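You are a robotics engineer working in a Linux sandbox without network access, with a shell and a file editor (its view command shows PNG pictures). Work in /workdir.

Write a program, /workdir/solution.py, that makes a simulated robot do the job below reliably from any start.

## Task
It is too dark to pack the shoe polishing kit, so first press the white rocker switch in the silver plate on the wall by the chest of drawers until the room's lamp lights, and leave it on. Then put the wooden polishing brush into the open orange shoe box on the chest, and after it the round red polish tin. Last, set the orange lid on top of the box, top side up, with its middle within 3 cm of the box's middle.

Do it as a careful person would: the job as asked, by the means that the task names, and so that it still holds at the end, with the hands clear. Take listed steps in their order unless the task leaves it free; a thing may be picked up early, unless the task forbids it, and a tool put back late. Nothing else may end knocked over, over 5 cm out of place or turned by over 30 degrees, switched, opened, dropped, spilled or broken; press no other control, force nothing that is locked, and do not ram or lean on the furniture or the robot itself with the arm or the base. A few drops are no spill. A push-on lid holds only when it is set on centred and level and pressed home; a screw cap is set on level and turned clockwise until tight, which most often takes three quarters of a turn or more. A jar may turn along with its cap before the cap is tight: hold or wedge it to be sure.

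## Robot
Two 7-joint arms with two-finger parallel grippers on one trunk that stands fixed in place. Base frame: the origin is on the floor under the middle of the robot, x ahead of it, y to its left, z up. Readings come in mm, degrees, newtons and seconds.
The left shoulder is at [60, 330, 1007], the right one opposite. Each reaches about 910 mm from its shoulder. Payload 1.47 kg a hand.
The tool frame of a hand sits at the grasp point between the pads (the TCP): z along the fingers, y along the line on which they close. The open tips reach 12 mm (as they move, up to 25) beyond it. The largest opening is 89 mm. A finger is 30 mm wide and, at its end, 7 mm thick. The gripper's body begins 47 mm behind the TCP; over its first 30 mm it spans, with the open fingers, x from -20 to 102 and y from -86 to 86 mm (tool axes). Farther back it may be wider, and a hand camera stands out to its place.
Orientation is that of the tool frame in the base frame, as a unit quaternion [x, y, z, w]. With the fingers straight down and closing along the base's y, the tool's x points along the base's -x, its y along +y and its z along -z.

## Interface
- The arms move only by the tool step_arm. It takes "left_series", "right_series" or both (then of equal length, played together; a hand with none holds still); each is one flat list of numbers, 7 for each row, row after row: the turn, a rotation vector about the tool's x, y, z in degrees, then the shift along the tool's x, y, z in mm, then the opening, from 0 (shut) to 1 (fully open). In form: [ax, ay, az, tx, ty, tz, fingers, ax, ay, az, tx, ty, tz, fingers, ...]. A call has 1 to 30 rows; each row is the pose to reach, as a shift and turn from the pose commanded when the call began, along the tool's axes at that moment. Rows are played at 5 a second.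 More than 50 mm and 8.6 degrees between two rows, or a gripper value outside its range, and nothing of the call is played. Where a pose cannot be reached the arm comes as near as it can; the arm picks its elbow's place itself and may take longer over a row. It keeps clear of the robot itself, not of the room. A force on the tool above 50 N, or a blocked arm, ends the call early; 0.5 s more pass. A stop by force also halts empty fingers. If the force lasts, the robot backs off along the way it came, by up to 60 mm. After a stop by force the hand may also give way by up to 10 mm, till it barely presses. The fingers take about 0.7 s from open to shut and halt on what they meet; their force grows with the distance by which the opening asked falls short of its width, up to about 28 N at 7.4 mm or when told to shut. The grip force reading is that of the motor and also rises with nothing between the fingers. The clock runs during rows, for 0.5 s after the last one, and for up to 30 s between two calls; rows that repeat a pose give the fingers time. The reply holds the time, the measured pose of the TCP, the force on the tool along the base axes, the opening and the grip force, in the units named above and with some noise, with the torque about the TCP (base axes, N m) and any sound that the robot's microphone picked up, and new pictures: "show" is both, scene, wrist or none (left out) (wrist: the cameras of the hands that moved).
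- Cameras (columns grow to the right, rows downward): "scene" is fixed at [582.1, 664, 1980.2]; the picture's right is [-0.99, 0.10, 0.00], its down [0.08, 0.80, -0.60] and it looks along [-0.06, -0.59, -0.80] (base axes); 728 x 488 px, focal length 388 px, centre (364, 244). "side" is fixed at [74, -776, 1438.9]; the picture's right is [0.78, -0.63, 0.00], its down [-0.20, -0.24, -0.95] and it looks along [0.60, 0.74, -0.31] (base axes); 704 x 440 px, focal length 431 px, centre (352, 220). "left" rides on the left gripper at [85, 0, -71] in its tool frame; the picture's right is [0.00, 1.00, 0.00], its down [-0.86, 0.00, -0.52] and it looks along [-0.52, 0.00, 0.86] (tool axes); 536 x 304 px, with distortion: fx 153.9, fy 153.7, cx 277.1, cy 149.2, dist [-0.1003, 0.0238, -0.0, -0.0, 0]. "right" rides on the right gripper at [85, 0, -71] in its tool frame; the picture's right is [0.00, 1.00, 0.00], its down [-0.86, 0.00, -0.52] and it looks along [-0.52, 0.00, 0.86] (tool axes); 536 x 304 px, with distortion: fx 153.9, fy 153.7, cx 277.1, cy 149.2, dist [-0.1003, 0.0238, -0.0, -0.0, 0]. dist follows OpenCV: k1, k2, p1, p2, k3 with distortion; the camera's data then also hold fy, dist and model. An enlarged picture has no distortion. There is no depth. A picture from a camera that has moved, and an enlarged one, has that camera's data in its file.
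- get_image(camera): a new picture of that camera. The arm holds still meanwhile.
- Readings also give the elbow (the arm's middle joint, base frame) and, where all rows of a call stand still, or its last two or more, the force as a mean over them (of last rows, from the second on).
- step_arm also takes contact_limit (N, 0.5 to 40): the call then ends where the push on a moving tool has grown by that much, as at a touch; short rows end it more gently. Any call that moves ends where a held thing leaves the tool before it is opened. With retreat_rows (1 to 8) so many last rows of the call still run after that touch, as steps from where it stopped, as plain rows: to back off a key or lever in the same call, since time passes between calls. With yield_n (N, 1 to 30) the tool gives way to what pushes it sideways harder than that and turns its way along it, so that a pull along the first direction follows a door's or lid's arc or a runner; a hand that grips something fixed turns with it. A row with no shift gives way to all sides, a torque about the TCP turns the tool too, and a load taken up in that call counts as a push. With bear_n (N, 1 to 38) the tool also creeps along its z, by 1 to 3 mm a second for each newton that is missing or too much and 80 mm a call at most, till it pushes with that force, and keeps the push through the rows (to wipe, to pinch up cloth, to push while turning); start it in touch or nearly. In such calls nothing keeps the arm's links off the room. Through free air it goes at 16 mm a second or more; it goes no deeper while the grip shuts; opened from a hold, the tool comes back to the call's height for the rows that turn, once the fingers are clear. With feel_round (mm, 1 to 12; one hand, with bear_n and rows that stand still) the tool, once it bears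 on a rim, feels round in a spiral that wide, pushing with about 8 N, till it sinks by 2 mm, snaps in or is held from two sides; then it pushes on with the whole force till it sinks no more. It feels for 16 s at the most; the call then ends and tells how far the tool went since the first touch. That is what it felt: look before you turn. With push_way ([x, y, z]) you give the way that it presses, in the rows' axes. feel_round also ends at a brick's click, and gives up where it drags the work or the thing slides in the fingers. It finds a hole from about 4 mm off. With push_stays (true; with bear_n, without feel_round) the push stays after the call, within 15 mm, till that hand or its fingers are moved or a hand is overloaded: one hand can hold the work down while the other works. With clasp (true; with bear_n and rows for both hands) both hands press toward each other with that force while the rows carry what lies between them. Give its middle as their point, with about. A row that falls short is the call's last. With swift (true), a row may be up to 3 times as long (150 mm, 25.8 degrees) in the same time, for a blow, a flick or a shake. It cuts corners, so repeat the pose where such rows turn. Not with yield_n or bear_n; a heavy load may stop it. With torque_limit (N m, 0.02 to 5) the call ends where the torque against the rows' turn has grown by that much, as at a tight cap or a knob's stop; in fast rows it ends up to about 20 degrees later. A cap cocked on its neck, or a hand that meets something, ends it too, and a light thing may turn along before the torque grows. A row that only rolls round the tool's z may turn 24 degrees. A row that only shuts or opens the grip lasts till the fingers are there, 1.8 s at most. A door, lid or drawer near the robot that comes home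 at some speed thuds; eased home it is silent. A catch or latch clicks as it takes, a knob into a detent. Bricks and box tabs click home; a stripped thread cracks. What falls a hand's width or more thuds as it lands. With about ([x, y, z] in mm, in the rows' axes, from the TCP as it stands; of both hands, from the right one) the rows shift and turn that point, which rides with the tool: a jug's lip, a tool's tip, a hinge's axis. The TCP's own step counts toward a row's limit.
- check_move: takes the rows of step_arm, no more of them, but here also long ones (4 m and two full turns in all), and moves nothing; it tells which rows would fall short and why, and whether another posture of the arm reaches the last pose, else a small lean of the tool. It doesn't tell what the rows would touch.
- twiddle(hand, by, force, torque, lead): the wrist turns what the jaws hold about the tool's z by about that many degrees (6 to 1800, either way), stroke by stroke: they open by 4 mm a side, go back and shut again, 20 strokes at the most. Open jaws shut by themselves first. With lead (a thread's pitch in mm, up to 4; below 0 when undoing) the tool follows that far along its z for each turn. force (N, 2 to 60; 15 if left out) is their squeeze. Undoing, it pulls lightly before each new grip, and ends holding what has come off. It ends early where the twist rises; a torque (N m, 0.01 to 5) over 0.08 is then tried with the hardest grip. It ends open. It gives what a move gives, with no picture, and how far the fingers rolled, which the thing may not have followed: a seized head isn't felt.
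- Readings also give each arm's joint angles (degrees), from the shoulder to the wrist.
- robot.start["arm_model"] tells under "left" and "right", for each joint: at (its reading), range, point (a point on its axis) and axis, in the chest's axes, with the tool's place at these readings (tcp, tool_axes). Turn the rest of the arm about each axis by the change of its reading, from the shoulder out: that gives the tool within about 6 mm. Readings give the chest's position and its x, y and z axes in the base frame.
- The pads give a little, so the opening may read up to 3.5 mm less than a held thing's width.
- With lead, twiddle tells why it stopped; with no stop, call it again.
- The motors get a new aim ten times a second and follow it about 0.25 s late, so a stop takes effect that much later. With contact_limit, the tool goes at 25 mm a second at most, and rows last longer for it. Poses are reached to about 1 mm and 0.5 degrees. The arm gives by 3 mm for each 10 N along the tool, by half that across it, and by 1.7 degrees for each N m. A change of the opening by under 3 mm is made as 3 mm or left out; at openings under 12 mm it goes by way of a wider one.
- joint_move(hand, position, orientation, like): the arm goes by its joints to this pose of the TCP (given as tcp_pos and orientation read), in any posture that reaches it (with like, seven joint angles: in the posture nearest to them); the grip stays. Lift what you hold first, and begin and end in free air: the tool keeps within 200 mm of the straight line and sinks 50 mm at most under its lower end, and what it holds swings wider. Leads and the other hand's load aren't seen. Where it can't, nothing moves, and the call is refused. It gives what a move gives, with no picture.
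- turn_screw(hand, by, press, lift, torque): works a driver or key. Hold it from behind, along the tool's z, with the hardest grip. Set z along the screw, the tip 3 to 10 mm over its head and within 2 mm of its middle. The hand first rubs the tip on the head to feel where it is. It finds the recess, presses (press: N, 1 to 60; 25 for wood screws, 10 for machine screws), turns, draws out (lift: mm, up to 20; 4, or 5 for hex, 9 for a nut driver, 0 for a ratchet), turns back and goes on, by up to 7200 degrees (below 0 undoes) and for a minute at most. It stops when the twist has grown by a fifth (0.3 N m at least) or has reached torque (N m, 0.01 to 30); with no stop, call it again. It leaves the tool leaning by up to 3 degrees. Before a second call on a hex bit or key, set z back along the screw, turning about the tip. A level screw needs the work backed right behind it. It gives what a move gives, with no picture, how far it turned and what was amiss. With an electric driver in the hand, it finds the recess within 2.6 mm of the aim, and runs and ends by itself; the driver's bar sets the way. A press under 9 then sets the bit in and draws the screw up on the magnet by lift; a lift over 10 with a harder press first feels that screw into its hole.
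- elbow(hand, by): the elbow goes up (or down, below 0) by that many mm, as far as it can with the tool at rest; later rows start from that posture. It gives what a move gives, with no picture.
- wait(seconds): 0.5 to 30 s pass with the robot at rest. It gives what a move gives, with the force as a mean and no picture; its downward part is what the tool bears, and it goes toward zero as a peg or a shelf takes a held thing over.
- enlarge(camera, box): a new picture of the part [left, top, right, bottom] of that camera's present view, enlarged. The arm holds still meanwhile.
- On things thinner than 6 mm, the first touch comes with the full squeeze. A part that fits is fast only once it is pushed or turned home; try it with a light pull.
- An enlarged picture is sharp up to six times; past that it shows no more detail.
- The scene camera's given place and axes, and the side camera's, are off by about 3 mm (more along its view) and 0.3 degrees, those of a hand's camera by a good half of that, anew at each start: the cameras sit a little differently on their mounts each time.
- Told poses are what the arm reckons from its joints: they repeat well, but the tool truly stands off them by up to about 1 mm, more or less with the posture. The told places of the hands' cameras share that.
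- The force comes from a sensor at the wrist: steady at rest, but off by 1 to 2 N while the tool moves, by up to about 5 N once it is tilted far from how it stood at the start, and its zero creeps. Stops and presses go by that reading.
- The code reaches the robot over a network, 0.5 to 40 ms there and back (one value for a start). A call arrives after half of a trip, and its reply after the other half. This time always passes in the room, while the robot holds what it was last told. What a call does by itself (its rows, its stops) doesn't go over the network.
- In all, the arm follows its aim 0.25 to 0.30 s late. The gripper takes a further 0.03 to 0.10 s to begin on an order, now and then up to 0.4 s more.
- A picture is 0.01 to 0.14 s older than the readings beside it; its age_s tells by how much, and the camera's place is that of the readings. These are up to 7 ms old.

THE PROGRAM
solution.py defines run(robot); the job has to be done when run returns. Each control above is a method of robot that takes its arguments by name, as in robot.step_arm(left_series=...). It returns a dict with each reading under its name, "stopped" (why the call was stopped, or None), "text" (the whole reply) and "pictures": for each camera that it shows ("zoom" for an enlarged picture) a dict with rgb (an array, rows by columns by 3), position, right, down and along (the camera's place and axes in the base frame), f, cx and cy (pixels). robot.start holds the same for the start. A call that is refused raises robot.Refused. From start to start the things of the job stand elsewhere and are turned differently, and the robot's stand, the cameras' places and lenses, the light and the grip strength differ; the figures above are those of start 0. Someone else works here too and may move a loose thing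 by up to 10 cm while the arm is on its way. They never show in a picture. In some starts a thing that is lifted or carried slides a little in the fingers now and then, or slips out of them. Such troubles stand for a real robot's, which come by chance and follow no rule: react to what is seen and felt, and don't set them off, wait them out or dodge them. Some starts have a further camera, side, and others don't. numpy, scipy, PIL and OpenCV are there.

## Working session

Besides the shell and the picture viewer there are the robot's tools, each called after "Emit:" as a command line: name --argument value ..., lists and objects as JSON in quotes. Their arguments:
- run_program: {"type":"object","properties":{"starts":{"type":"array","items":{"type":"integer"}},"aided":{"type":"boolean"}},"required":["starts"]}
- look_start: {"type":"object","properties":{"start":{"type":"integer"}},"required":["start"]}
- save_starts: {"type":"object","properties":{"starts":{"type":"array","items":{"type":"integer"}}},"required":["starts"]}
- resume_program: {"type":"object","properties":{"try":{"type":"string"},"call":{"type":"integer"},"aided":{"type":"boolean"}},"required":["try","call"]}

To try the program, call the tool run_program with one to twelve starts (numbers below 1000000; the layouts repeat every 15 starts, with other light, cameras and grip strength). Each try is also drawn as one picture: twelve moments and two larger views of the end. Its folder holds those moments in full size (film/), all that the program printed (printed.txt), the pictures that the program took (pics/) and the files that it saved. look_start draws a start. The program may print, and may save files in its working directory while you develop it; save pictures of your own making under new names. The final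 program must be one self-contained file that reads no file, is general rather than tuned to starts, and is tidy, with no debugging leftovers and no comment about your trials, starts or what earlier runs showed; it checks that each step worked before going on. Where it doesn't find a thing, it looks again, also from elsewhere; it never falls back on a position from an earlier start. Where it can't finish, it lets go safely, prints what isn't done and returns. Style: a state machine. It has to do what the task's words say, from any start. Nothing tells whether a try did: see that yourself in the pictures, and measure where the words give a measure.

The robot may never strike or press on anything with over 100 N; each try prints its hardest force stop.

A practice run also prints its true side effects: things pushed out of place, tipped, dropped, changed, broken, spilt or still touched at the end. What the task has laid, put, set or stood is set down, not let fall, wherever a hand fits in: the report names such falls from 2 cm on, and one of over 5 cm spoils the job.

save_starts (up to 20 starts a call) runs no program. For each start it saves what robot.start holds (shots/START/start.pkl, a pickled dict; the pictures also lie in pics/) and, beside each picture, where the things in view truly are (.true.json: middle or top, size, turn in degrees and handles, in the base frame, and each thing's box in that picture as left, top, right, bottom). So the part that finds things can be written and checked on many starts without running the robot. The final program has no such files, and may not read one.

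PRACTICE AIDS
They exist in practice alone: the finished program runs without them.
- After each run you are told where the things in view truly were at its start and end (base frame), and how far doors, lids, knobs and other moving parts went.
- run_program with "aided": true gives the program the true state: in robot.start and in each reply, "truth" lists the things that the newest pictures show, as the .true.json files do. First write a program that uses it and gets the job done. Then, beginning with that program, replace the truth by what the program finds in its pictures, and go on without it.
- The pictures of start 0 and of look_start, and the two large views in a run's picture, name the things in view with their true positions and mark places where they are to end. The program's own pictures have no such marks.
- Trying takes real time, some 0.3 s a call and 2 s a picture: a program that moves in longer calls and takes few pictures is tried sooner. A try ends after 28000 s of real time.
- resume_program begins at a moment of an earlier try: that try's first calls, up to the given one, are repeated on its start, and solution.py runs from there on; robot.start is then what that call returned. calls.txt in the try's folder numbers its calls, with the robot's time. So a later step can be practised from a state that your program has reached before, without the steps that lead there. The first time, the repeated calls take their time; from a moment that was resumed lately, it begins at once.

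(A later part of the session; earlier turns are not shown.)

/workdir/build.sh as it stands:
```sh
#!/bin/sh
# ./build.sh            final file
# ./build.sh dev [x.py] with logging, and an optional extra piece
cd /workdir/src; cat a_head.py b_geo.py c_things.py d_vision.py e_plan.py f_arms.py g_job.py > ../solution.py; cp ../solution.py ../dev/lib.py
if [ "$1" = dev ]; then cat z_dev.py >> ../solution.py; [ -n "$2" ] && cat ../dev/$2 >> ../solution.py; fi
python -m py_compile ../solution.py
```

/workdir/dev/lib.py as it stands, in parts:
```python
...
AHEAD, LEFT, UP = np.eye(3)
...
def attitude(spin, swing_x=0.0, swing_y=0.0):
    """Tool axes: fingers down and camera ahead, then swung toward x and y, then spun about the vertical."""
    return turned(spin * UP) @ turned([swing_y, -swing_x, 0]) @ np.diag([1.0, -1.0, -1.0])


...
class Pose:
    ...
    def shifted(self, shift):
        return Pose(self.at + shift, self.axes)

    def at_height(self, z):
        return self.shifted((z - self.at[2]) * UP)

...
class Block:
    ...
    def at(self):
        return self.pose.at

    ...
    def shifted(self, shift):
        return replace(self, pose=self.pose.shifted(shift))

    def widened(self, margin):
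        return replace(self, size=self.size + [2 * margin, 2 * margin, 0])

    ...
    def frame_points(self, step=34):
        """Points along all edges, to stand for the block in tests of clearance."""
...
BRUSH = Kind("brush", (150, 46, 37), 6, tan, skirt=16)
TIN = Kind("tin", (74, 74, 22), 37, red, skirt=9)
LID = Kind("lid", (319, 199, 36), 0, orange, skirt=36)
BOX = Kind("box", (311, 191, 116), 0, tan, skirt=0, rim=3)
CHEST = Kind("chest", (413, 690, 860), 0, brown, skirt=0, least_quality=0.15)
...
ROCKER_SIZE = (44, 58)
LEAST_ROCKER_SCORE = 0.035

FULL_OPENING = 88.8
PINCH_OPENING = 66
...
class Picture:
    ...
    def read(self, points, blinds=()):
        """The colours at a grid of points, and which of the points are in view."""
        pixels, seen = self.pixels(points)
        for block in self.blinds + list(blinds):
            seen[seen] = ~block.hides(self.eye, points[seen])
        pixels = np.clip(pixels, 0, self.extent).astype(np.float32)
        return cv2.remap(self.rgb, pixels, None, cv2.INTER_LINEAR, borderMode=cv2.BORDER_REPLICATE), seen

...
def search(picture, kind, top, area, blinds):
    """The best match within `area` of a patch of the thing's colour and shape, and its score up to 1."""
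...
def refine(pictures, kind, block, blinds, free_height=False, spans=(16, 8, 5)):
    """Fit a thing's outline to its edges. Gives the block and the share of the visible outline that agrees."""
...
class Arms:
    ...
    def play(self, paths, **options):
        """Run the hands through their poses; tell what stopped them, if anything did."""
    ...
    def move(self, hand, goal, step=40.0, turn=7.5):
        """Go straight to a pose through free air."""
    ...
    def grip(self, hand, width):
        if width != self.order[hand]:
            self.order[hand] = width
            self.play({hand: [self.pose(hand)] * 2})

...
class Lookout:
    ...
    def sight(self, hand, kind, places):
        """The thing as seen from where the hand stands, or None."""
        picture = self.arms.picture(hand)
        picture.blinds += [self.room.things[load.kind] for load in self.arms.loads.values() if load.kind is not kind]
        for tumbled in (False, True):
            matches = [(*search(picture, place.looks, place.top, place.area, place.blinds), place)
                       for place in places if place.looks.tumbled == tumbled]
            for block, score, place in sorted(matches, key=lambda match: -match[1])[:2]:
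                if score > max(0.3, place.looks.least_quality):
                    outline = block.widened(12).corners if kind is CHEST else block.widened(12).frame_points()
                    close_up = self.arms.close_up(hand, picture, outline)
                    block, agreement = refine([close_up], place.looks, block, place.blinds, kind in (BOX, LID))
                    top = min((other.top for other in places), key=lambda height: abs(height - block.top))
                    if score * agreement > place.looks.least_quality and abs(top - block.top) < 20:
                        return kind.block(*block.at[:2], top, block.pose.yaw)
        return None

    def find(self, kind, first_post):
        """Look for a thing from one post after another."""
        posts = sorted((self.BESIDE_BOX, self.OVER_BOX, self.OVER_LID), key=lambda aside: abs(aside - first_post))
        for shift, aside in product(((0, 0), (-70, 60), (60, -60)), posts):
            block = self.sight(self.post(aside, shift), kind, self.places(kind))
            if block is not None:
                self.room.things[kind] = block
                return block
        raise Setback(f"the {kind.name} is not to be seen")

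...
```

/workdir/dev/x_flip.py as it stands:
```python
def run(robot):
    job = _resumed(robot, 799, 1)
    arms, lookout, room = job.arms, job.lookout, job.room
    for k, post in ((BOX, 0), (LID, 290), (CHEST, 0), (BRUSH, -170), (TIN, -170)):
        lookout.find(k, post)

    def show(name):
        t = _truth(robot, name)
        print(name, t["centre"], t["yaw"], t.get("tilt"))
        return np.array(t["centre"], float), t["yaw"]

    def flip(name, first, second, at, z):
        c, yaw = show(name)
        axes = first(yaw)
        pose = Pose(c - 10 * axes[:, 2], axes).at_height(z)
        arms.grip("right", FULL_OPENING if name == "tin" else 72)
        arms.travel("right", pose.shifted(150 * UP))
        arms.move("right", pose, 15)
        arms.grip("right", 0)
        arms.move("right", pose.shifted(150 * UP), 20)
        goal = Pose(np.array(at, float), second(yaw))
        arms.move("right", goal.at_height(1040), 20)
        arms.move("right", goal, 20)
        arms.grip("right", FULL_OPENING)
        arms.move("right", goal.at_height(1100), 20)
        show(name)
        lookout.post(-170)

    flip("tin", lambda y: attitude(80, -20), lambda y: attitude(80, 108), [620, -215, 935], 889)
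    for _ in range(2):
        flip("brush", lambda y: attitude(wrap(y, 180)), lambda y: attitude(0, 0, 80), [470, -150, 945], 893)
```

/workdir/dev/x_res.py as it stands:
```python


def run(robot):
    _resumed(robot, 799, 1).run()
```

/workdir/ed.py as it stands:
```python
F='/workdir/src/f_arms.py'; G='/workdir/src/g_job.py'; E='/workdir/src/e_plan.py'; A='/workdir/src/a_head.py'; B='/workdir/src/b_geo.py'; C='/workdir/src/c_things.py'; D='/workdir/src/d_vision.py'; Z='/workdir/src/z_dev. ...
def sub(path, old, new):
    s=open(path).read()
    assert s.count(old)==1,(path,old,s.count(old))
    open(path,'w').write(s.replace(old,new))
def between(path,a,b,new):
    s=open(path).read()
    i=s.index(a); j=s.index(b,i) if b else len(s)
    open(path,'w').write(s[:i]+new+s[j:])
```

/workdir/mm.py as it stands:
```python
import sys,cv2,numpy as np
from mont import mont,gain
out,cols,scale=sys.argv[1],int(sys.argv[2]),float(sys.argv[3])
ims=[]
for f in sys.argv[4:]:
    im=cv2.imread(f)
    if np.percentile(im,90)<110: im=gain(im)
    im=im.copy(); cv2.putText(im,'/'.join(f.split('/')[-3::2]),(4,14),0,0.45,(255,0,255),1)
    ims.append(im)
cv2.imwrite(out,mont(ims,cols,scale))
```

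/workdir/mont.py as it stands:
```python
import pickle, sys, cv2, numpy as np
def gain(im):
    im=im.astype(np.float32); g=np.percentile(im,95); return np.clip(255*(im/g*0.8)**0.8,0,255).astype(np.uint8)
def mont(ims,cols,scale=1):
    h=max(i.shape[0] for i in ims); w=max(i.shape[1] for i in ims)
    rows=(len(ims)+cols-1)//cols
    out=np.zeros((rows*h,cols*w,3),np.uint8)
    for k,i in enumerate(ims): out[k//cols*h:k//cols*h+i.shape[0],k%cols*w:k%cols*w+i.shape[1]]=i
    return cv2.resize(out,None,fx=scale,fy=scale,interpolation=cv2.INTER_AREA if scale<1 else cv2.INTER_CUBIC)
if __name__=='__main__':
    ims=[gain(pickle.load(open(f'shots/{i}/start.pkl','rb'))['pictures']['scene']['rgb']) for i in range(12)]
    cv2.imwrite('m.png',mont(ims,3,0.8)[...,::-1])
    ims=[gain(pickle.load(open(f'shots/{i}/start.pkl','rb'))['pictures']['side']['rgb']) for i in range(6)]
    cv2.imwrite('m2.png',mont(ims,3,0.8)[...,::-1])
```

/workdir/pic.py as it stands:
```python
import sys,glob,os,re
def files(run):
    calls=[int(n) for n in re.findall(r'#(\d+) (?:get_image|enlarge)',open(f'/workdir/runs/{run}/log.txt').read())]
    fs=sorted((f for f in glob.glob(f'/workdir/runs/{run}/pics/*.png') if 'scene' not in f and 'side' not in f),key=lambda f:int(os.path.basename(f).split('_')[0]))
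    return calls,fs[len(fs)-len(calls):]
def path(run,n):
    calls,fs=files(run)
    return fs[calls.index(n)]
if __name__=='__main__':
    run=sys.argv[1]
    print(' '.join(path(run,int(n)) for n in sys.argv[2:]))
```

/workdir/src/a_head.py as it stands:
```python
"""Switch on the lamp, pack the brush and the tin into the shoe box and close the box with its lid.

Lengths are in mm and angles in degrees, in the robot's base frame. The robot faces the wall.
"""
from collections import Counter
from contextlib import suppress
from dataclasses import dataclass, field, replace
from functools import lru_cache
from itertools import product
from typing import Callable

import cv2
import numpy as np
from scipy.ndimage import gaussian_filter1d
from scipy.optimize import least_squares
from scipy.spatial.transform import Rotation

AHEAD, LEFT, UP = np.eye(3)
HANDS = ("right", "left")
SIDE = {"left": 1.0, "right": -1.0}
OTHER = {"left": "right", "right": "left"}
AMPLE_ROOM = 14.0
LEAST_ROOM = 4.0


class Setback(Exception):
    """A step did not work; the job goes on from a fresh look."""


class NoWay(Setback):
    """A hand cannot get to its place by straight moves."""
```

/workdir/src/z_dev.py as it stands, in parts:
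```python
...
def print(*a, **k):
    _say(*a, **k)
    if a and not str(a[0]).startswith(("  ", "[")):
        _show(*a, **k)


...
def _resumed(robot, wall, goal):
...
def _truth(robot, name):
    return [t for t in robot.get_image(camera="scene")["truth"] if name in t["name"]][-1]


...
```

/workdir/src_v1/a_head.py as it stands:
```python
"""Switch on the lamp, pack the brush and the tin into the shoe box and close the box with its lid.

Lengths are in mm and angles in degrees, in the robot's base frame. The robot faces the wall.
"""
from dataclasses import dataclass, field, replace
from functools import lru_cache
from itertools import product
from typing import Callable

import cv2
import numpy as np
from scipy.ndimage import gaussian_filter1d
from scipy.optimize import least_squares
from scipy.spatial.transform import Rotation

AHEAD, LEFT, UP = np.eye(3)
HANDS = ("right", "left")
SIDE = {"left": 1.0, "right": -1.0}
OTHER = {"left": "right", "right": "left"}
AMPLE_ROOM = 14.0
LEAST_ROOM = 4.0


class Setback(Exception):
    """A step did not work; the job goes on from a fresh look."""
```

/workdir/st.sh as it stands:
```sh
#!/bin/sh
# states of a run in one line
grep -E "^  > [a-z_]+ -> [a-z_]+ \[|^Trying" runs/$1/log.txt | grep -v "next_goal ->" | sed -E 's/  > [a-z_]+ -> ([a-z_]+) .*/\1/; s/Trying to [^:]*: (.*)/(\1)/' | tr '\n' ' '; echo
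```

```bash
cd /workdir && python - <<'EOF'
s=open('dev/x_flip.py').read()
s=s.replace('''    flip("tin", lambda y: attitude(80, -20), lambda y: attitude(80, 108), [620, -215, 935], 889)
''','')
s=s.replace('''        arms.move("right", pose, 15)
''','''        arms.move("right", pose.shifted(60 * UP), 15)
        c, yaw = show(name)
        pose = Pose(c - 10 * axes[:, 2], first(yaw)).at_height(z)
        arms.move("right", pose.shifted(60 * UP), 15)
        arms.move("right", pose, 15)
''')
s=s.replace("(BRUSH, -170), (TIN, -170)","(BRUSH, -170), (TIN, -170),")
open('dev/x_flip.py','w').write(s)
EOF
./build.sh dev x_flip.py
```

```text
(no output)
```

Emit:
resume_program --try "035_start22" --call 52 --aided true

```text
start 22: the program crashed; ended at 130 s after 45 calls; force stops 1, the hardest at 65 N; side effects: shoe box is still touched; polish brush was dropped, not set down; black polishing brush was let fall 5 cm into its place; picture: runs/036_start22/film.png
truly, at the start (base frame, mm): light switch rocker middle [786.0, -330.0, 1243.0], turned to -7.0 degrees (shut -7.0, open 7.0); black polishing brush middle [461.0, -200.0, 878.0], turned -158.0 degrees; shoe box middle [524.0, 30.0, 918.0], turned 180.0 degrees; sealed shoe polish tin middle [636.0, -199.0, 871.0], turned 107.0 degrees; box lid middle [524.0, 320.0, 878.0], turned 90.0 degrees
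truly, at the end (base frame, mm): light switch rocker middle [786.0, -330.0, 1243.0], turned to 7.0 degrees (shut -7.0, open 7.0); black polishing brush middle [470.0, -90.0, 882.0], turned -179.0 degrees; shoe box middle [529.0, 34.0, 918.0], turned -179.0 degrees; sealed shoe polish tin middle [621.0, -219.0, 871.0], turned -122.0 degrees; box lid middle [524.0, 320.0, 878.0], turned 90.0 degrees; top chest drawer middle [514.0, 100.0, 733.0], slid to 0.0 (shut 0.0, open 313.0); second chest drawer middle [514.0, 100.0, 555.0], slid to 0.0 (shut 0.0, open 313.0)
truly, parts that move: light switch rocker turns from -7 (shut) to 7 (open) degrees: -7 at the start, -7 to 7 on the way, 7 at the end; top chest drawer slides from 0 (shut) to 313 (open) mm: 0 at the start, 0 to 0 on the way, 0 at the end; second chest drawer slides from 0 (shut) to 313 (open) mm: 0 at the start, 0 to 0 on the way, 0 at the end
brush [461.0, -200.0, 878.0] -158.0 0
brush [488.0, -150.0, 878.0] -158.0 0
brush [470.0, -90.0, 882.0] -179.0 76
brush [470.0, -90.0, 882.0] -179.0 76
brush [470.0, -90.0, 882.0] -179.0 76
Traceback (most recent call last):
  File "solution.py", line 1634, in run
    flip("brush", lambda y: attitude(wrap(y, 180)), lambda y: attitude(0, 0, 80), [470, -150, 945], 893)
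    ~~~~^^^^^^^^^^^^^^^^^^^^^^^^^^^^^^^^^^^^^^^^^^^^^^^^^^^^^^^^^^^^^^^^^^^^^^^^^^^^^^^^^^^^^^^^^^^^^^^^
  File "solution.py", line 1622, in flip
    arms.move("right", pose, 15)
    ~~~~~~~~~^^^^^^^^^^^^^^^^^^^
  File "solution.py", line 897, in move
    raise Setback(f"the {hand} hand was stopped on its way")
<run_path>.Setback: the right hand was stopped on its way
```

```bash
cd /workdir && tail -14 runs/036_start22/calls.txt | tr '\n' ';'; tail -12 runs/036_start22/log.txt | cut -c1-100; ./build.sh dev x_res.py
```

```text
84 118.4 s step_arm;85 118.4 s get_image;86 118.4 s check_move;87 121.2 s step_arm;88 122.4 s joint_move;89 122.4 s get_image;90 123.6 s step_arm;91 123.6 s check_move;92 125.3 s step_arm;93 127.1 s step_arm;94 127.1 s get_image;95 127.9 s step_arm;96 129.2 s step_arm;97 130.0 s step_arm;#30 t=118 step_arm  | r n=8 [470.0, -150.5, 1099.4] [0.0, 0.0, 80.0] w=88.8 F=[-0.2, -0.1, 0.6] q=[2
brush [470.0, -90.0, 882.0] -179.0 76
#32 t=121 step_arm  | r n=11 [443.2, -139.1, 1195.9] [-0.0, 31.0, -0.0] w=88.8 F=[-0.4, -0.4, 0.1] q
#33 t=122 joint_move  | r n=0 [442.9, -138.2, 1195.7] [0.0, 31.0, -0.0] w=88.8 F=[-0.4, 0.0, 0.5] q=
brush [470.0, -90.0, 882.0] -179.0 76
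#34 t=124 step_arm  | r n=2 [442.8, -138.1, 1195.7] [0.0, 31.0, -0.0] w=72.0 F=[0.0, 0.0, 0.4] q=[26
#36 t=125 step_arm  | r n=5 [470.1, -89.9, 1042.6] [1.0, 0.0, 0.0] w=72.0 F=[-0.2, 0.1, 0.4] q=[27.0
#37 t=127 step_arm  | r n=6 [469.6, -89.7, 953.3] [1.0, 0.0, -0.0] w=72.0 F=[-0.3, 0.0, 0.6] q=[27.0
brush [470.0, -90.0, 882.0] -179.0 76
#38 t=128 step_arm  | r n=1 [470.2, -89.2, 952.4] [1.0, 0.0, -0.0] w=72.0 F=[-0.1, 0.1, 0.3] q=[27.0
#39 t=129 step_arm  | r n=4 [475.1, -84.5, 925.5] [1.0, 1.0, 4.0] w=72.0 F=[-10.2, -3.9, 47.1] q=[26
#40 t=130 step_arm  | r n=3 [476.3, -84.6, 927.0] [1.0, 1.0, 4.0] w=72.0 F=[0.2, -1.5, 4.2] q=[25.0,
```

Emit:
resume_program --try "036_start22" --call 88 --aided true

```text
start 22: the program ran to its end; ended at 303 s after 281 calls; force stops 0; side effects: polish brush was dropped, not set down; black polishing brush was let fall 5 cm into its place; picture: runs/037_start22/film.png
truly, at the start (base frame, mm): light switch rocker middle [786.0, -330.0, 1243.0], turned to -7.0 degrees (shut -7.0, open 7.0); black polishing brush middle [461.0, -200.0, 878.0], turned -158.0 degrees; shoe box middle [524.0, 30.0, 918.0], turned 180.0 degrees; sealed shoe polish tin middle [636.0, -199.0, 871.0], turned 107.0 degrees; box lid middle [524.0, 320.0, 878.0], turned 90.0 degrees
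truly, at the end (base frame, mm): light switch rocker middle [786.0, -330.0, 1243.0], turned to 7.0 degrees (shut -7.0, open 7.0); black polishing brush middle [470.0, -90.0, 882.0], turned -179.0 degrees; shoe box middle [524.0, 31.0, 918.0], turned -180.0 degrees; sealed shoe polish tin middle [621.0, -219.0, 871.0], turned -122.0 degrees; box lid middle [524.0, 320.0, 878.0], turned 90.0 degrees
truly, parts that move: light switch rocker turns from -7 (shut) to 7 (open) degrees: -7 at the start, -7 to 7 on the way, 7 at the end; top chest drawer slides from 0 (shut) to 313 (open) mm: 0 at the start, 0 to 0 on the way, 0 at the end; second chest drawer slides from 0 (shut) to 313 (open) mm: 0 at the start, 0 to 0 on the way, 0 at the end
Trying to put the brush into the box: there is no clear way to take the brush.
Trying to put the brush into the box: there is no clear way to take the brush.
Trying to put the brush into the box: there is no clear way to take the brush.
Trying to put the brush into the box: there is no clear way to take the brush.
Trying to put the brush into the box: there is no clear way to take the brush.
Trying to put the brush into the box: there is no clear way to take the brush.
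Trying to put the brush into the box: there is no clear way to take the brush.
Trying to put the brush into the box: there is no clear way to take the brush.
Not done: put the brush into the box; put the tin into the box; set the lid on the box
```

```bash
cd /workdir && ./st.sh 037_start22; grep -oE "(brush|tin) \[[^;]*;" runs/037_start22/log.txt | sort -s -k1,1 | uniq | tr '\n' ' '; grep -E "choose" runs/037_start22/log.txt | cut -c1-120 | head -12; grep -E "(search|refine) tin" runs/037_start22/log.txt | head -24 | cut -c1-90
```

```text
reach_item rake (there is no clear way to take the brush.) find_item reach_item rake (there is no clear way to take the brush.) find_item reach_item rake (there is no clear way to take the brush.) find_item reach_item rake (there is no clear way to take the brush.) find_item reach_item rake find_item reach_item rake find_item reach_item rake find_item reach_item rake find_item reach_item rake (there is no clear way to take the brush.) find_item reach_item rake find_item reach_item rake find_item reach_item rake (there is no clear way to take the brush.) find_item reach_item rake (there is no clear way to take the brush.) find_item reach_item rake find_item reach_item rake find_item reach_item rake (there is no clear way to take the brush.) 
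brush [470.0, -90.0, 882.0] -179.0 TILT 76; tin [621.0, -219.0, 871.0] -122.0 TILT 180;   > choose -> None [0.0s]
  > choose -> None [0.0s]
  > choose -> None [0.0s]
  > choose -> None [0.0s]
  > choose -> None [0.0s]
  > choose -> None [0.0s]
  > choose -> None [0.0s]
  > choose -> None [0.0s]
  > choose -> None [0.0s]
  > choose -> None [0.0s]
  > choose -> None [0.0s]
  > choose -> None [0.0s]
  > search tin -> (<[700.8, 176.2, 871.0] yaw 0.0>, 0.209) [0.2s]
  > search tin -> (<[390.4, 66.5, 874.0] yaw 0.0>, 0.124) [0.1s]
  > search tin -> (<[622.5, 410.1, 907.0] yaw 0.0>, 0.247) [0.1s]
  > search tin -> (<[622.8, -213.8, 871.0] yaw 0.0>, 0.629) [0.2s]
  > search tin -> (<[390.4, 60.5, 874.0] yaw 0.0>, 0.140) [0.0s]
  > refine tin -> (<[621.5, -218.9, 871.0] yaw 0.0>, 0.750) [0.1s]
  > search tin -> (<[703.8, 173.2, 871.0] yaw 0.0>, 0.214) [0.2s]
  > search tin -> (<[390.2, 66.4, 874.0] yaw 0.0>, 0.125) [0.0s]
  > search tin -> (<[622.5, 410.1, 907.0] yaw 0.0>, 0.257) [0.1s]
  > search tin -> (<[622.8, -216.8, 871.0] yaw 0.0>, 0.613) [0.2s]
  > search tin -> (<[390.2, 60.4, 874.0] yaw 0.0>, 0.139) [0.0s]
  > refine tin -> (<[621.6, -218.6, 871.0] yaw -0.0>, 0.750) [0.1s]
  > search tin -> (<[700.8, 176.2, 871.0] yaw 0.0>, 0.211) [0.2s]
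  > search tin -> (<[390.1, 63.5, 874.0] yaw 0.0>, 0.132) [0.0s]
  > search tin -> (<[622.5, 410.1, 907.0] yaw 0.0>, 0.262) [0.1s]
  > search tin -> (<[622.8, -216.8, 871.0] yaw 0.0>, 0.625) [0.2s]
  > search tin -> (<[390.1, 57.5, 874.0] yaw 0.0>, 0.146) [0.0s]
  > refine tin -> (<[621.6, -218.5, 871.0] yaw 0.0>, 0.750) [0.1s]
  > search tin -> (<[700.8, 173.2, 871.0] yaw 0.0>, 0.210) [0.2s]
  > search tin -> (<[390.5, 66.5, 874.0] yaw 0.0>, 0.132) [0.0s]
  > search tin -> (<[622.5, 410.1, 907.0] yaw 0.0>, 0.273) [0.1s]
  > search tin -> (<[622.8, -216.8, 871.0] yaw 0.0>, 0.635) [0.2s]
  > search tin -> (<[390.5, 60.5, 874.0] yaw 0.0>, 0.142) [0.0s]
  > refine tin -> (<[621.5, -218.7, 871.0] yaw 0.0>, 0.750) [0.1s]
```

```bash
cd /workdir && grep -E "(search|refine|find) brush|choose -> <|look_again|> rake" runs/037_start22/log.txt | grep -vE "881.5|914.5" | head -46 | cut -c1-100; n=$(grep -B1 -m1 "search brush" runs/037_start22/log.txt | grep -oE "#[0-9]+" | tr -d '#'); echo $n; rm -f m.png; python mm.py m.png 2 1.3 $(python pic.py 037_start22 $n $((n+1)))
```

```text
  > search brush -> (<[469.8, -72.8, 878.5] yaw 0.0>, 0.399) [0.3s]
  > refine brush -> (<[468.5, -67.2, 878.5] yaw 1.4>, 0.897) [0.1s]
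  > find brush -> <[468.5, -67.2, 878.5] yaw 1.4> [0.7s]
  > reach_item -> rake [0.9s]
  > search brush -> (<[469.8, -72.8, 878.5] yaw 0.0>, 0.384) [0.4s]
  > refine brush -> (<[468.4, -67.1, 878.5] yaw 1.5>, 0.897) [0.1s]
  > find brush -> <[468.4, -67.1, 878.5] yaw 1.5> [0.8s]
  > reach_item -> rake [0.9s]
  > search brush -> (<[469.8, -72.8, 878.5] yaw 0.0>, 0.379) [0.3s]
  > refine brush -> (<[468.4, -67.2, 878.5] yaw 1.4>, 0.897) [0.1s]
  > find brush -> <[468.4, -67.2, 878.5] yaw 1.4> [0.7s]
  > reach_item -> rake [0.8s]
  > search brush -> (<[469.8, -72.8, 878.5] yaw 0.0>, 0.378) [0.3s]
  > refine brush -> (<[468.5, -67.3, 878.5] yaw 1.4>, 0.897) [0.1s]
  > find brush -> <[468.5, -67.3, 878.5] yaw 1.4> [0.7s]
  > reach_item -> rake [0.8s]
  > search brush -> (<[469.8, -96.8, 878.5] yaw 0.0>, 0.393) [0.3s]
  > refine brush -> (<[468.3, -89.4, 878.5] yaw -7.0>, 0.270) [0.1s]
  > search brush -> (<[469.8, -93.8, 876.5] yaw 0.0>, 0.662) [0.3s]
  > refine brush -> (<[469.4, -86.6, 876.5] yaw 1.2>, 0.936) [0.1s]
  > find brush -> <[469.4, -86.6, 878.5] yaw 1.2> [1.3s]
  > reach_item -> rake [0.8s]
  > choose -> <plan right [470.0, -119.1, 902.2] [1.0, -0.0, 28.0] w=58 m=11.3> [0.0s]
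  > search brush -> (<[468.4, -72.6, 878.5] yaw 0.0>, 0.383) [0.1s]
  > refine brush -> (<[468.5, -64.1, 878.5] yaw 1.3>, 0.848) [0.1s]
  > look_again right brush -> False [0.2s]
  > rake -> find_item [0.4s]
  > search brush -> (<[469.8, -96.8, 878.5] yaw 0.0>, 0.381) [0.3s]
  > refine brush -> (<[469.3, -98.6, 878.5] yaw 1.7>, 0.356) [0.1s]
  > search brush -> (<[469.8, -93.8, 876.5] yaw 0.0>, 0.672) [0.3s]
  > refine brush -> (<[469.6, -86.7, 876.5] yaw 1.4>, 0.885) [0.1s]
  > find brush -> <[469.6, -86.7, 878.5] yaw 1.4> [1.3s]
  > reach_item -> rake [0.8s]
  > choose -> <plan right [470.4, -119.2, 902.2] [1.0, -0.0, 28.0] w=58 m=11.4> [0.0s]
  > search brush -> (<[465.6, -72.7, 878.5] yaw 0.0>, 0.379) [0.1s]
  > refine brush -> (<[468.7, -64.0, 878.5] yaw 1.3>, 0.848) [0.1s]
  > look_again right brush -> False [0.2s]
  > rake -> find_item [0.4s]
  > search brush -> (<[472.8, -96.8, 878.5] yaw 0.0>, 0.376) [0.4s]
  > refine brush -> (<[468.9, -98.8, 878.5] yaw 1.4>, 0.477) [0.1s]
  > search brush -> (<[472.8, -93.8, 876.5] yaw 0.0>, 0.620) [0.3s]
  > refine brush -> (<[469.4, -86.6, 876.5] yaw 1.2>, 0.885) [0.1s]
  > find brush -> <[469.4, -86.6, 878.5] yaw 1.2> [1.4s]
  > reach_item -> rake [0.8s]
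  > choose -> <plan right [470.1, -119.1, 902.2] [1.0, -0.0, 28.0] w=58 m=11.3> [0.0s]
  > search brush -> (<[465.4, -72.6, 878.5] yaw 0.0>, 0.387) [0.1s]
19
```

View /workdir/m.png

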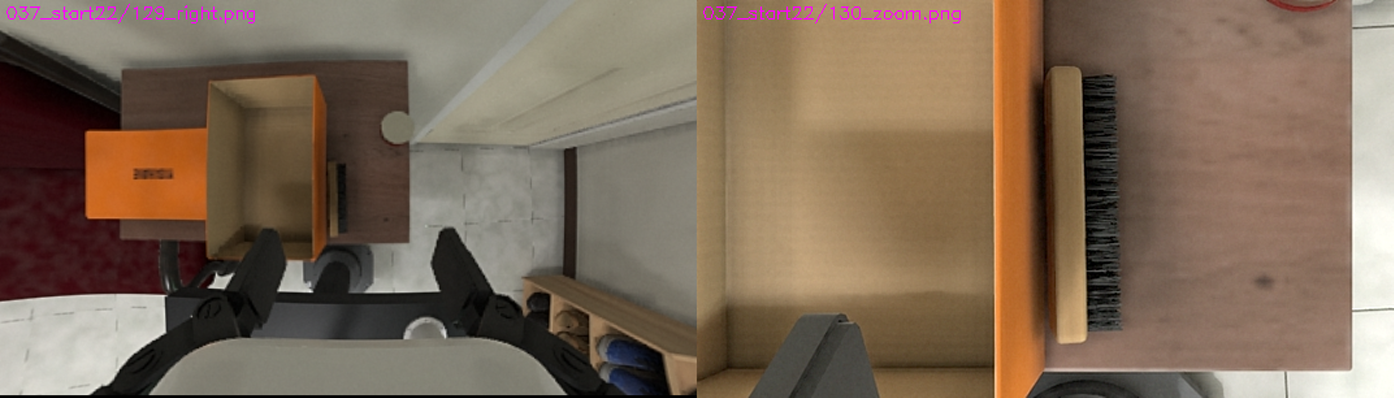

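```bash
cd /workdir && python - <<'EOF'
from ed import *
between(F,'''        for tumbled in (False, True):''','''    def find(self''','''        best, best_quality = None, 0.0
        for tumbled in (False, True):
            matches = [(*search(picture, place.looks, place.top, place.area, place.blinds), place)
                       for place in places if place.looks.tumbled == tumbled]
            for block, score, place in sorted(matches, key=lambda match: -match[1])[:2]:
                needed = max(place.looks.least_quality, best_quality)
                if score > max(0.3, needed):
                    outline = block.widened(12).corners if kind is CHEST else block.widened(12).frame_points()
                    close_up = self.arms.close_up(hand, picture, outline)
                    block, agreement = refine([close_up], place.looks, block, place.blinds, kind in (BOX, LID))
                    top = min((other.top for other in places), key=lambda height: abs(height - block.top))
                    if score * agreement > needed and abs(top - block.top) < 20:
                        best, best_quality = kind.block(*block.at[:2], top, block.pose.yaw), score * agreement
                if best_quality > SURE_QUALITY:
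                    return best
        return best

''')
sub(C,"LEAST_ROCKER_SCORE = 0.035\n","LEAST_ROCKER_SCORE = 0.035\nSURE_QUALITY = 0.6\n")
EOF
./build.sh dev x_res.py
```

```text
(no output)
```

Emit:
resume_program --try "036_start22" --call 88 --aided true

```text
start 22: the program ran to its end; ended at 337 s after 217 calls; force stops 0; side effects: none; picture: runs/038_start22/film.png
truly, at the start (base frame, mm): light switch rocker middle [786.0, -330.0, 1243.0], turned to -7.0 degrees (shut -7.0, open 7.0); black polishing brush middle [461.0, -200.0, 878.0], turned -158.0 degrees; shoe box middle [524.0, 30.0, 918.0], turned 180.0 degrees; sealed shoe polish tin middle [636.0, -199.0, 871.0], turned 107.0 degrees; box lid middle [524.0, 320.0, 878.0], turned 90.0 degrees
truly, at the end (base frame, mm): light switch rocker middle [786.0, -330.0, 1243.0], turned to 7.0 degrees (shut -7.0, open 7.0); black polishing brush middle [458.0, 15.0, 886.0], turned -139.0 degrees; shoe box middle [515.0, 25.0, 918.0], turned -180.0 degrees; sealed shoe polish tin middle [588.0, 45.0, 875.0], turned -101.0 degrees; box lid middle [514.0, 25.0, 963.0], turned 0.0 degrees
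truly, parts that move: light switch rocker turns from -7 (shut) to 7 (open) degrees: -7 at the start, -7 to 7 on the way, 7 at the end; top chest drawer slides from 0 (shut) to 313 (open) mm: 0 at the start, 0 to 0 on the way, 0 at the end; second chest drawer slides from 0 (shut) to 313 (open) mm: 0 at the start, 0 to 0 on the way, 0 at the end
The kit is packed.
```

```bash
cd /workdir && ./st.sh 038_start22; grep -oE "(brush|tin) \[[^;]*;" runs/038_start22/log.txt | sort -s -k1,1 | uniq | tr '\n' ' '; grep -E "choose -> <" runs/038_start22/log.txt | cut -c1-120 | head -12; grep -E "refine tin" runs/038_start22/log.txt | head -24 | cut -c1-90
```

```text
reach_item rake find_item reach_item take_item stow_item find_item next_goal reach_item take_item stow_item find_item next_goal reach_lid pinch_lid carry_lid lay_lid find_lid clasp_lid seat_lid find_lid next_goal 
brush [470.0, -90.0, 882.0] -179.0 TILT 76; brush [471.0, -166.0, 882.0] -179.0 TILT 76; brush [471.0, -166.0, 1024.0] -178.0 TILT 91; brush [466.0, 26.0, 1028.0] -140.0 TILT 91; brush [468.0, 21.0, 886.0] -139.0 TILT 76; brush [458.0, 15.0, 886.0] -139.0 TILT 76; tin [621.0, -219.0, 871.0] -122.0 TILT 180; tin [621.0, -219.0, 1012.0] -122.0 TILT 180; tin [598.0, 52.0, 1015.0] -101.0 TILT 180; tin [598.0, 51.0, 875.0] -101.0 TILT 180; tin [588.0, 45.0, 875.0] -101.0 TILT 180;   > choose -> <plan right [469.7, -113.4, 902.2] [1.0, -0.0, 28.0] w=58 m=11.4> [0.0s]
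  > choose -> <plan right [469.4, -162.5, 891.2] [1.0, 0.0, 0.0] w=72 m=35.1> [0.0s]
  > choose -> <plan right [461.8, 23.2, 894.4] [41.0, 0.0, -0.0] w=58 m=16.1> [0.0s]
  > choose -> <plan right [618.5, -219.8, 885.8] [15.0, 20.0, -0.0] w=88.8 m=28.0> [0.0s]
  > choose -> <plan right [593.8, 49.7, 888.7] [35.0, 20.0, 0.0] w=86 m=12.6> [0.0s]
  > choose -> <plan left [429.1, 478.7, 880.0] [30.0, 0.0, -90.0] w=66 m=24.7> [0.0s]
  > choose -> <plan left [583.7, 205.8, 995.7] [-19.0, -0.0, -90.0] w=66 m=7.8> [0.0s]
  > refine tin -> (<[621.7, -219.0, 871.0] yaw -0.0>, 0.750) [0.1s]
  > refine tin -> (<[621.5, -218.7, 871.0] yaw 0.0>, 0.750) [0.1s]
  > refine tin -> (<[621.6, -219.0, 871.0] yaw -0.0>, 0.750) [0.1s]
  > refine tin -> (<[619.5, -218.6, 871.0] yaw 0.0>, 0.750) [0.1s]
  > refine tin -> (<[619.7, -218.7, 871.0] yaw 0.0>, 0.724) [0.1s]
  > refine tin -> (<[597.7, 53.0, 874.0] yaw -0.0>, 1.000) [0.1s]
```

```bash
cd /workdir && grep -n -B4 "take_item -> stow_item" runs/038_start22/log.txt | head -5 | cut -c1-130; cat > dev/x_flip2.py <<'EOF'


def run(robot):
    job = _resumed(robot, 799, 1)
    arms = job.arms
    arms.order["right"] = 0
    goal = Pose(np.array([470.0, -170, 935]), attitude(100, 0, -78))
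    arms.move("right", Pose(goal.at, attitude(100)).at_height(1060), 20)
    arms.move("right", goal.at_height(1060), 20)
    arms.move("right", goal, 20)
    arms.grip("right", 80)
    arms.move("right", goal.shifted(-70 * goal.axes[:, 2]), 20)
    arms.move("right", arms.pose("right").at_height(1100), 20)
    print(_truth(robot, "brush"))
    job.goals = job.goals[:1]
    job.run()
EOF
./build.sh dev x_flip2.py
```

```text
135-  > look_again right brush -> True [0.4s]
136-#66 t=182 step_arm {'contact_limit': 4} | r n=10 [466.7, -165.9, 890.4] [2.0, -0.0, -0.0] w=72.0 F=[-0.1, 0.1, 0.1] q=[26.0, -
137-#67 t=183 step_arm  | r n=2 [466.8, -165.8, 891.4] [2.0, 0.0, -0.0] w=36.8 F=[0.0, 0.1, 0.1] q=[26.0, -0.0, -4.0, 130.0, -0.0,
138-#68 t=185 step_arm  | r n=6 [467.1, -165.9, 1031.6] [2.0, -0.0, -0.0] w=36.8 F=[-0.1, 0.3, -0.5] q=[25.0, -8.0, -3.0, 115.0, -
139:  > take_item -> stow_item [1.1s]
```

Emit:
resume_program --try "038_start22" --call 156 --aided true

```text
start 22: the program crashed; ended at 200 s after 7 calls; force stops 0; side effects: polish brush is still touched; picture: runs/039_start22/film.png
truly, at the start (base frame, mm): light switch rocker middle [786.0, -330.0, 1243.0], turned to -7.0 degrees (shut -7.0, open 7.0); black polishing brush middle [461.0, -200.0, 878.0], turned -158.0 degrees; shoe box middle [524.0, 30.0, 918.0], turned 180.0 degrees; sealed shoe polish tin middle [636.0, -199.0, 871.0], turned 107.0 degrees; box lid middle [524.0, 320.0, 878.0], turned 90.0 degrees
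truly, at the end (base frame, mm): light switch rocker middle [786.0, -330.0, 1243.0], turned to 7.0 degrees (shut -7.0, open 7.0); black polishing brush middle [397.0, -179.0, 958.0], turned -80.0 degrees; shoe box middle [524.0, 31.0, 918.0], turned -180.0 degrees; sealed shoe polish tin middle [621.0, -219.0, 871.0], turned -122.0 degrees; box lid middle [524.0, 320.0, 878.0], turned 90.0 degrees; top chest drawer middle [514.0, 100.0, 733.0], slid to 0.0 (shut 0.0, open 313.0)
truly, parts that move: light switch rocker turns from -7 (shut) to 7 (open) degrees: -7 at the start, -7 to 7 on the way, 7 at the end; top chest drawer slides from 0 (shut) to 313 (open) mm: 0 at the start, 0 to 0 on the way, 0 at the end; second chest drawer slides from 0 (shut) to 313 (open) mm: 0 at the start, 0 to 0 on the way, 0 at the end
Traceback (most recent call last):
  File "solution.py", line 1616, in run
    arms.move("right", arms.pose("right").at_height(1100), 20)
    ~~~~~~~~~^^^^^^^^^^^^^^^^^^^^^^^^^^^^^^^^^^^^^^^^^^^^^^^^^
  File "solution.py", line 901, in move
    raise Setback(f"the {hand} hand did not get to its place")
<run_path>.Setback: the right hand did not get to its place
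```

```bash
cd /workdir && ./st.sh 039_start22; grep -oE "(brush) \[[^;]*;" runs/039_start22/log.txt | uniq | tr '\n' ' '; grep -E "choose -> <|refine brush" runs/039_start22/log.txt | cut -c1-120 | head -22
```

```text
(no output)
```

```bash
cd /workdir && python - <<'EOF'
s=open('dev/x_flip2.py').read()
s=s.replace("[470.0, -170, 935]), attitude(100, 0, -78)","[500.0, -175, 932]), attitude(150, 0, -72)").replace("attitude(100)","attitude(150)")
s=s.replace('''    arms.move("right", goal.shifted(-70 * goal.axes[:, 2]), 20)
''','''    arms.play({"right": [goal.shifted(-110 * goal.axes[:, 2])] * 3}, swift=True)
''')
open('dev/x_flip2.py','w').write(s)
EOF
./build.sh dev x_flip2.py
```

```text
(no output)
```

Emit:
resume_program --try "038_start22" --call 156 --aided true

```text
start 22: the program ran to its end; ended at 254 s after 66 calls; force stops 0; side effects: none; picture: runs/040_start22/film.png
truly, at the start (base frame, mm): light switch rocker middle [786.0, -330.0, 1243.0], turned to -7.0 degrees (shut -7.0, open 7.0); black polishing brush middle [461.0, -200.0, 878.0], turned -158.0 degrees; shoe box middle [524.0, 30.0, 918.0], turned 180.0 degrees; sealed shoe polish tin middle [636.0, -199.0, 871.0], turned 107.0 degrees; box lid middle [524.0, 320.0, 878.0], turned 90.0 degrees
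truly, at the end (base frame, mm): light switch rocker middle [786.0, -330.0, 1243.0], turned to 7.0 degrees (shut -7.0, open 7.0); black polishing brush middle [463.0, 23.0, 882.0], turned 40.0 degrees; shoe box middle [524.0, 31.0, 918.0], turned -180.0 degrees; sealed shoe polish tin middle [621.0, -219.0, 871.0], turned -122.0 degrees; box lid middle [524.0, 320.0, 878.0], turned 90.0 degrees
truly, parts that move: light switch rocker turns from -7 (shut) to 7 (open) degrees: -7 at the start, -7 to 7 on the way, 7 at the end; top chest drawer slides from 0 (shut) to 313 (open) mm: 0 at the start, 0 to 0 on the way, 0 at the end; second chest drawer slides from 0 (shut) to 313 (open) mm: 0 at the start, 0 to 0 on the way, 0 at the end
{'name': 'black polishing brush', 'centre': [501.0, -165.0, 878.0], 'size': [150.0, 46.0, 37.0], 'yaw': -32.0, 'tilt': 0, 'foot_top_z': [860.0, 897.0]}
The kit is packed.
```

```bash
cd /workdir && ./st.sh 040_start22; grep -oE "(brush) \[[^;]*;" runs/040_start22/log.txt | uniq | tr '\n' ' '; grep -E "choose -> <|refine brush" runs/040_start22/log.txt | cut -c1-120 | head -22
```

```text
reach_item take_item stow_item find_item next_goal 
brush [501.0, -165.0, 878.0] -32.0; brush [502.0, -164.0, 1020.0] -31.0; brush [463.0, 24.0, 1022.0] 40.0; brush [463.0, 23.0, 882.0] 40.0;   > refine brush -> (<[500.3, -163.8, 878.5] yaw -31.7>, 1.000) [0.1s]
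  > choose -> <plan right [500.3, -163.8, 891.2] [-32.0, 0.0, 0.0] w=72 m=34.8> [0.0s]
  > refine brush -> (<[501.7, -164.7, 878.5] yaw -31.7>, 0.992) [0.1s]
  > refine brush -> (<[501.0, -164.3, 878.5] yaw -31.7>, 0.985) [0.1s]
  > refine brush -> (<[500.7, -163.5, 1019.7] yaw -30.9>, 0.958) [0.1s]
  > choose -> <plan right [462.5, 24.0, 894.3] [40.0, -0.0, 0.0] w=58 m=16.1> [0.0s]
  > refine brush -> (<[462.9, 24.5, 881.5] yaw 40.8>, 0.992) [0.1s]
```

```bash
cd /workdir && sed -i 's/attitude(150, 0, -72)/attitude(-30, 0, 72)/; s/attitude(150)/attitude(-30)/' dev/x_flip2.py && ./build.sh dev x_flip2.py
```

```text
(no output)
```

Emit:
resume_program --try "038_start22" --call 156 --aided true

```text
start 22: the program ran to its end; ended at 247 s after 67 calls; force stops 0; side effects: none; picture: runs/041_start22/film.png
truly, at the start (base frame, mm): light switch rocker middle [786.0, -330.0, 1243.0], turned to -7.0 degrees (shut -7.0, open 7.0); black polishing brush middle [461.0, -200.0, 878.0], turned -158.0 degrees; shoe box middle [524.0, 30.0, 918.0], turned 180.0 degrees; sealed shoe polish tin middle [636.0, -199.0, 871.0], turned 107.0 degrees; box lid middle [524.0, 320.0, 878.0], turned 90.0 degrees
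truly, at the end (base frame, mm): light switch rocker middle [786.0, -330.0, 1243.0], turned to 7.0 degrees (shut -7.0, open 7.0); black polishing brush middle [470.0, 21.0, 886.0], turned -139.0 degrees; shoe box middle [524.0, 31.0, 918.0], turned -180.0 degrees; sealed shoe polish tin middle [621.0, -219.0, 871.0], turned -122.0 degrees; box lid middle [524.0, 320.0, 878.0], turned 90.0 degrees
truly, parts that move: light switch rocker turns from -7 (shut) to 7 (open) degrees: -7 at the start, -7 to 7 on the way, 7 at the end; top chest drawer slides from 0 (shut) to 313 (open) mm: 0 at the start, 0 to 0 on the way, 0 at the end; second chest drawer slides from 0 (shut) to 313 (open) mm: 0 at the start, 0 to 0 on the way, 0 at the end
{'name': 'black polishing brush', 'centre': [487.0, -214.0, 882.0], 'size': [150.0, 46.0, 37.0], 'yaw': 147.0, 'tilt': 76, 'foot_top_z': [855.0, 909.0]}
The kit is packed.
```

```bash
cd /workdir && ./st.sh 041_start22; grep -oE "(brush) \[[^;]*;" runs/041_start22/log.txt | uniq | tr '\n' ' '; grep -E "choose -> <|refine brush" runs/041_start22/log.txt | cut -c1-120 | head -22
```

```text
reach_item take_item stow_item find_item next_goal 
brush [487.0, -214.0, 882.0] 147.0 TILT 76; brush [486.0, -214.0, 1022.0] 148.0 TILT 90; brush [466.0, 27.0, 1028.0] -139.0 TILT 90; brush [470.0, 21.0, 886.0] -139.0 TILT 76;   > refine brush -> (<[492.5, -205.1, 878.5] yaw -42.3>, 0.318) [0.1s]
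  > refine brush -> (<[487.7, -211.3, 876.5] yaw -32.9>, 0.984) [0.1s]
  > choose -> <plan right [487.7, -211.3, 891.2] [-33.0, 0.0, 0.0] w=72 m=34.9> [0.0s]
  > refine brush -> (<[489.1, -205.6, 878.5] yaw -20.3>, 0.295) [0.1s]
  > refine brush -> (<[484.0, -210.7, 876.5] yaw -32.5>, 0.938) [0.1s]
  > refine brush -> (<[484.9, -217.7, 878.5] yaw -32.0>, 0.439) [0.1s]
  > refine brush -> (<[482.2, -212.4, 876.5] yaw -32.0>, 0.891) [0.1s]
  > refine brush -> (<[499.7, -192.1, 1016.9] yaw -32.1>, 0.625) [0.1s]
  > choose -> <plan right [462.3, 24.3, 895.3] [41.0, 0.0, 0.0] w=58 m=16.1> [0.0s]
  > refine brush -> (<[476.1, 13.0, 881.5] yaw 40.8>, 0.741) [0.1s]
```

```bash
cd /workdir && ./build.sh dev; awk 'length>120{print FILENAME": "FNR}' dev/lib.py
```

```text
(no output)
```

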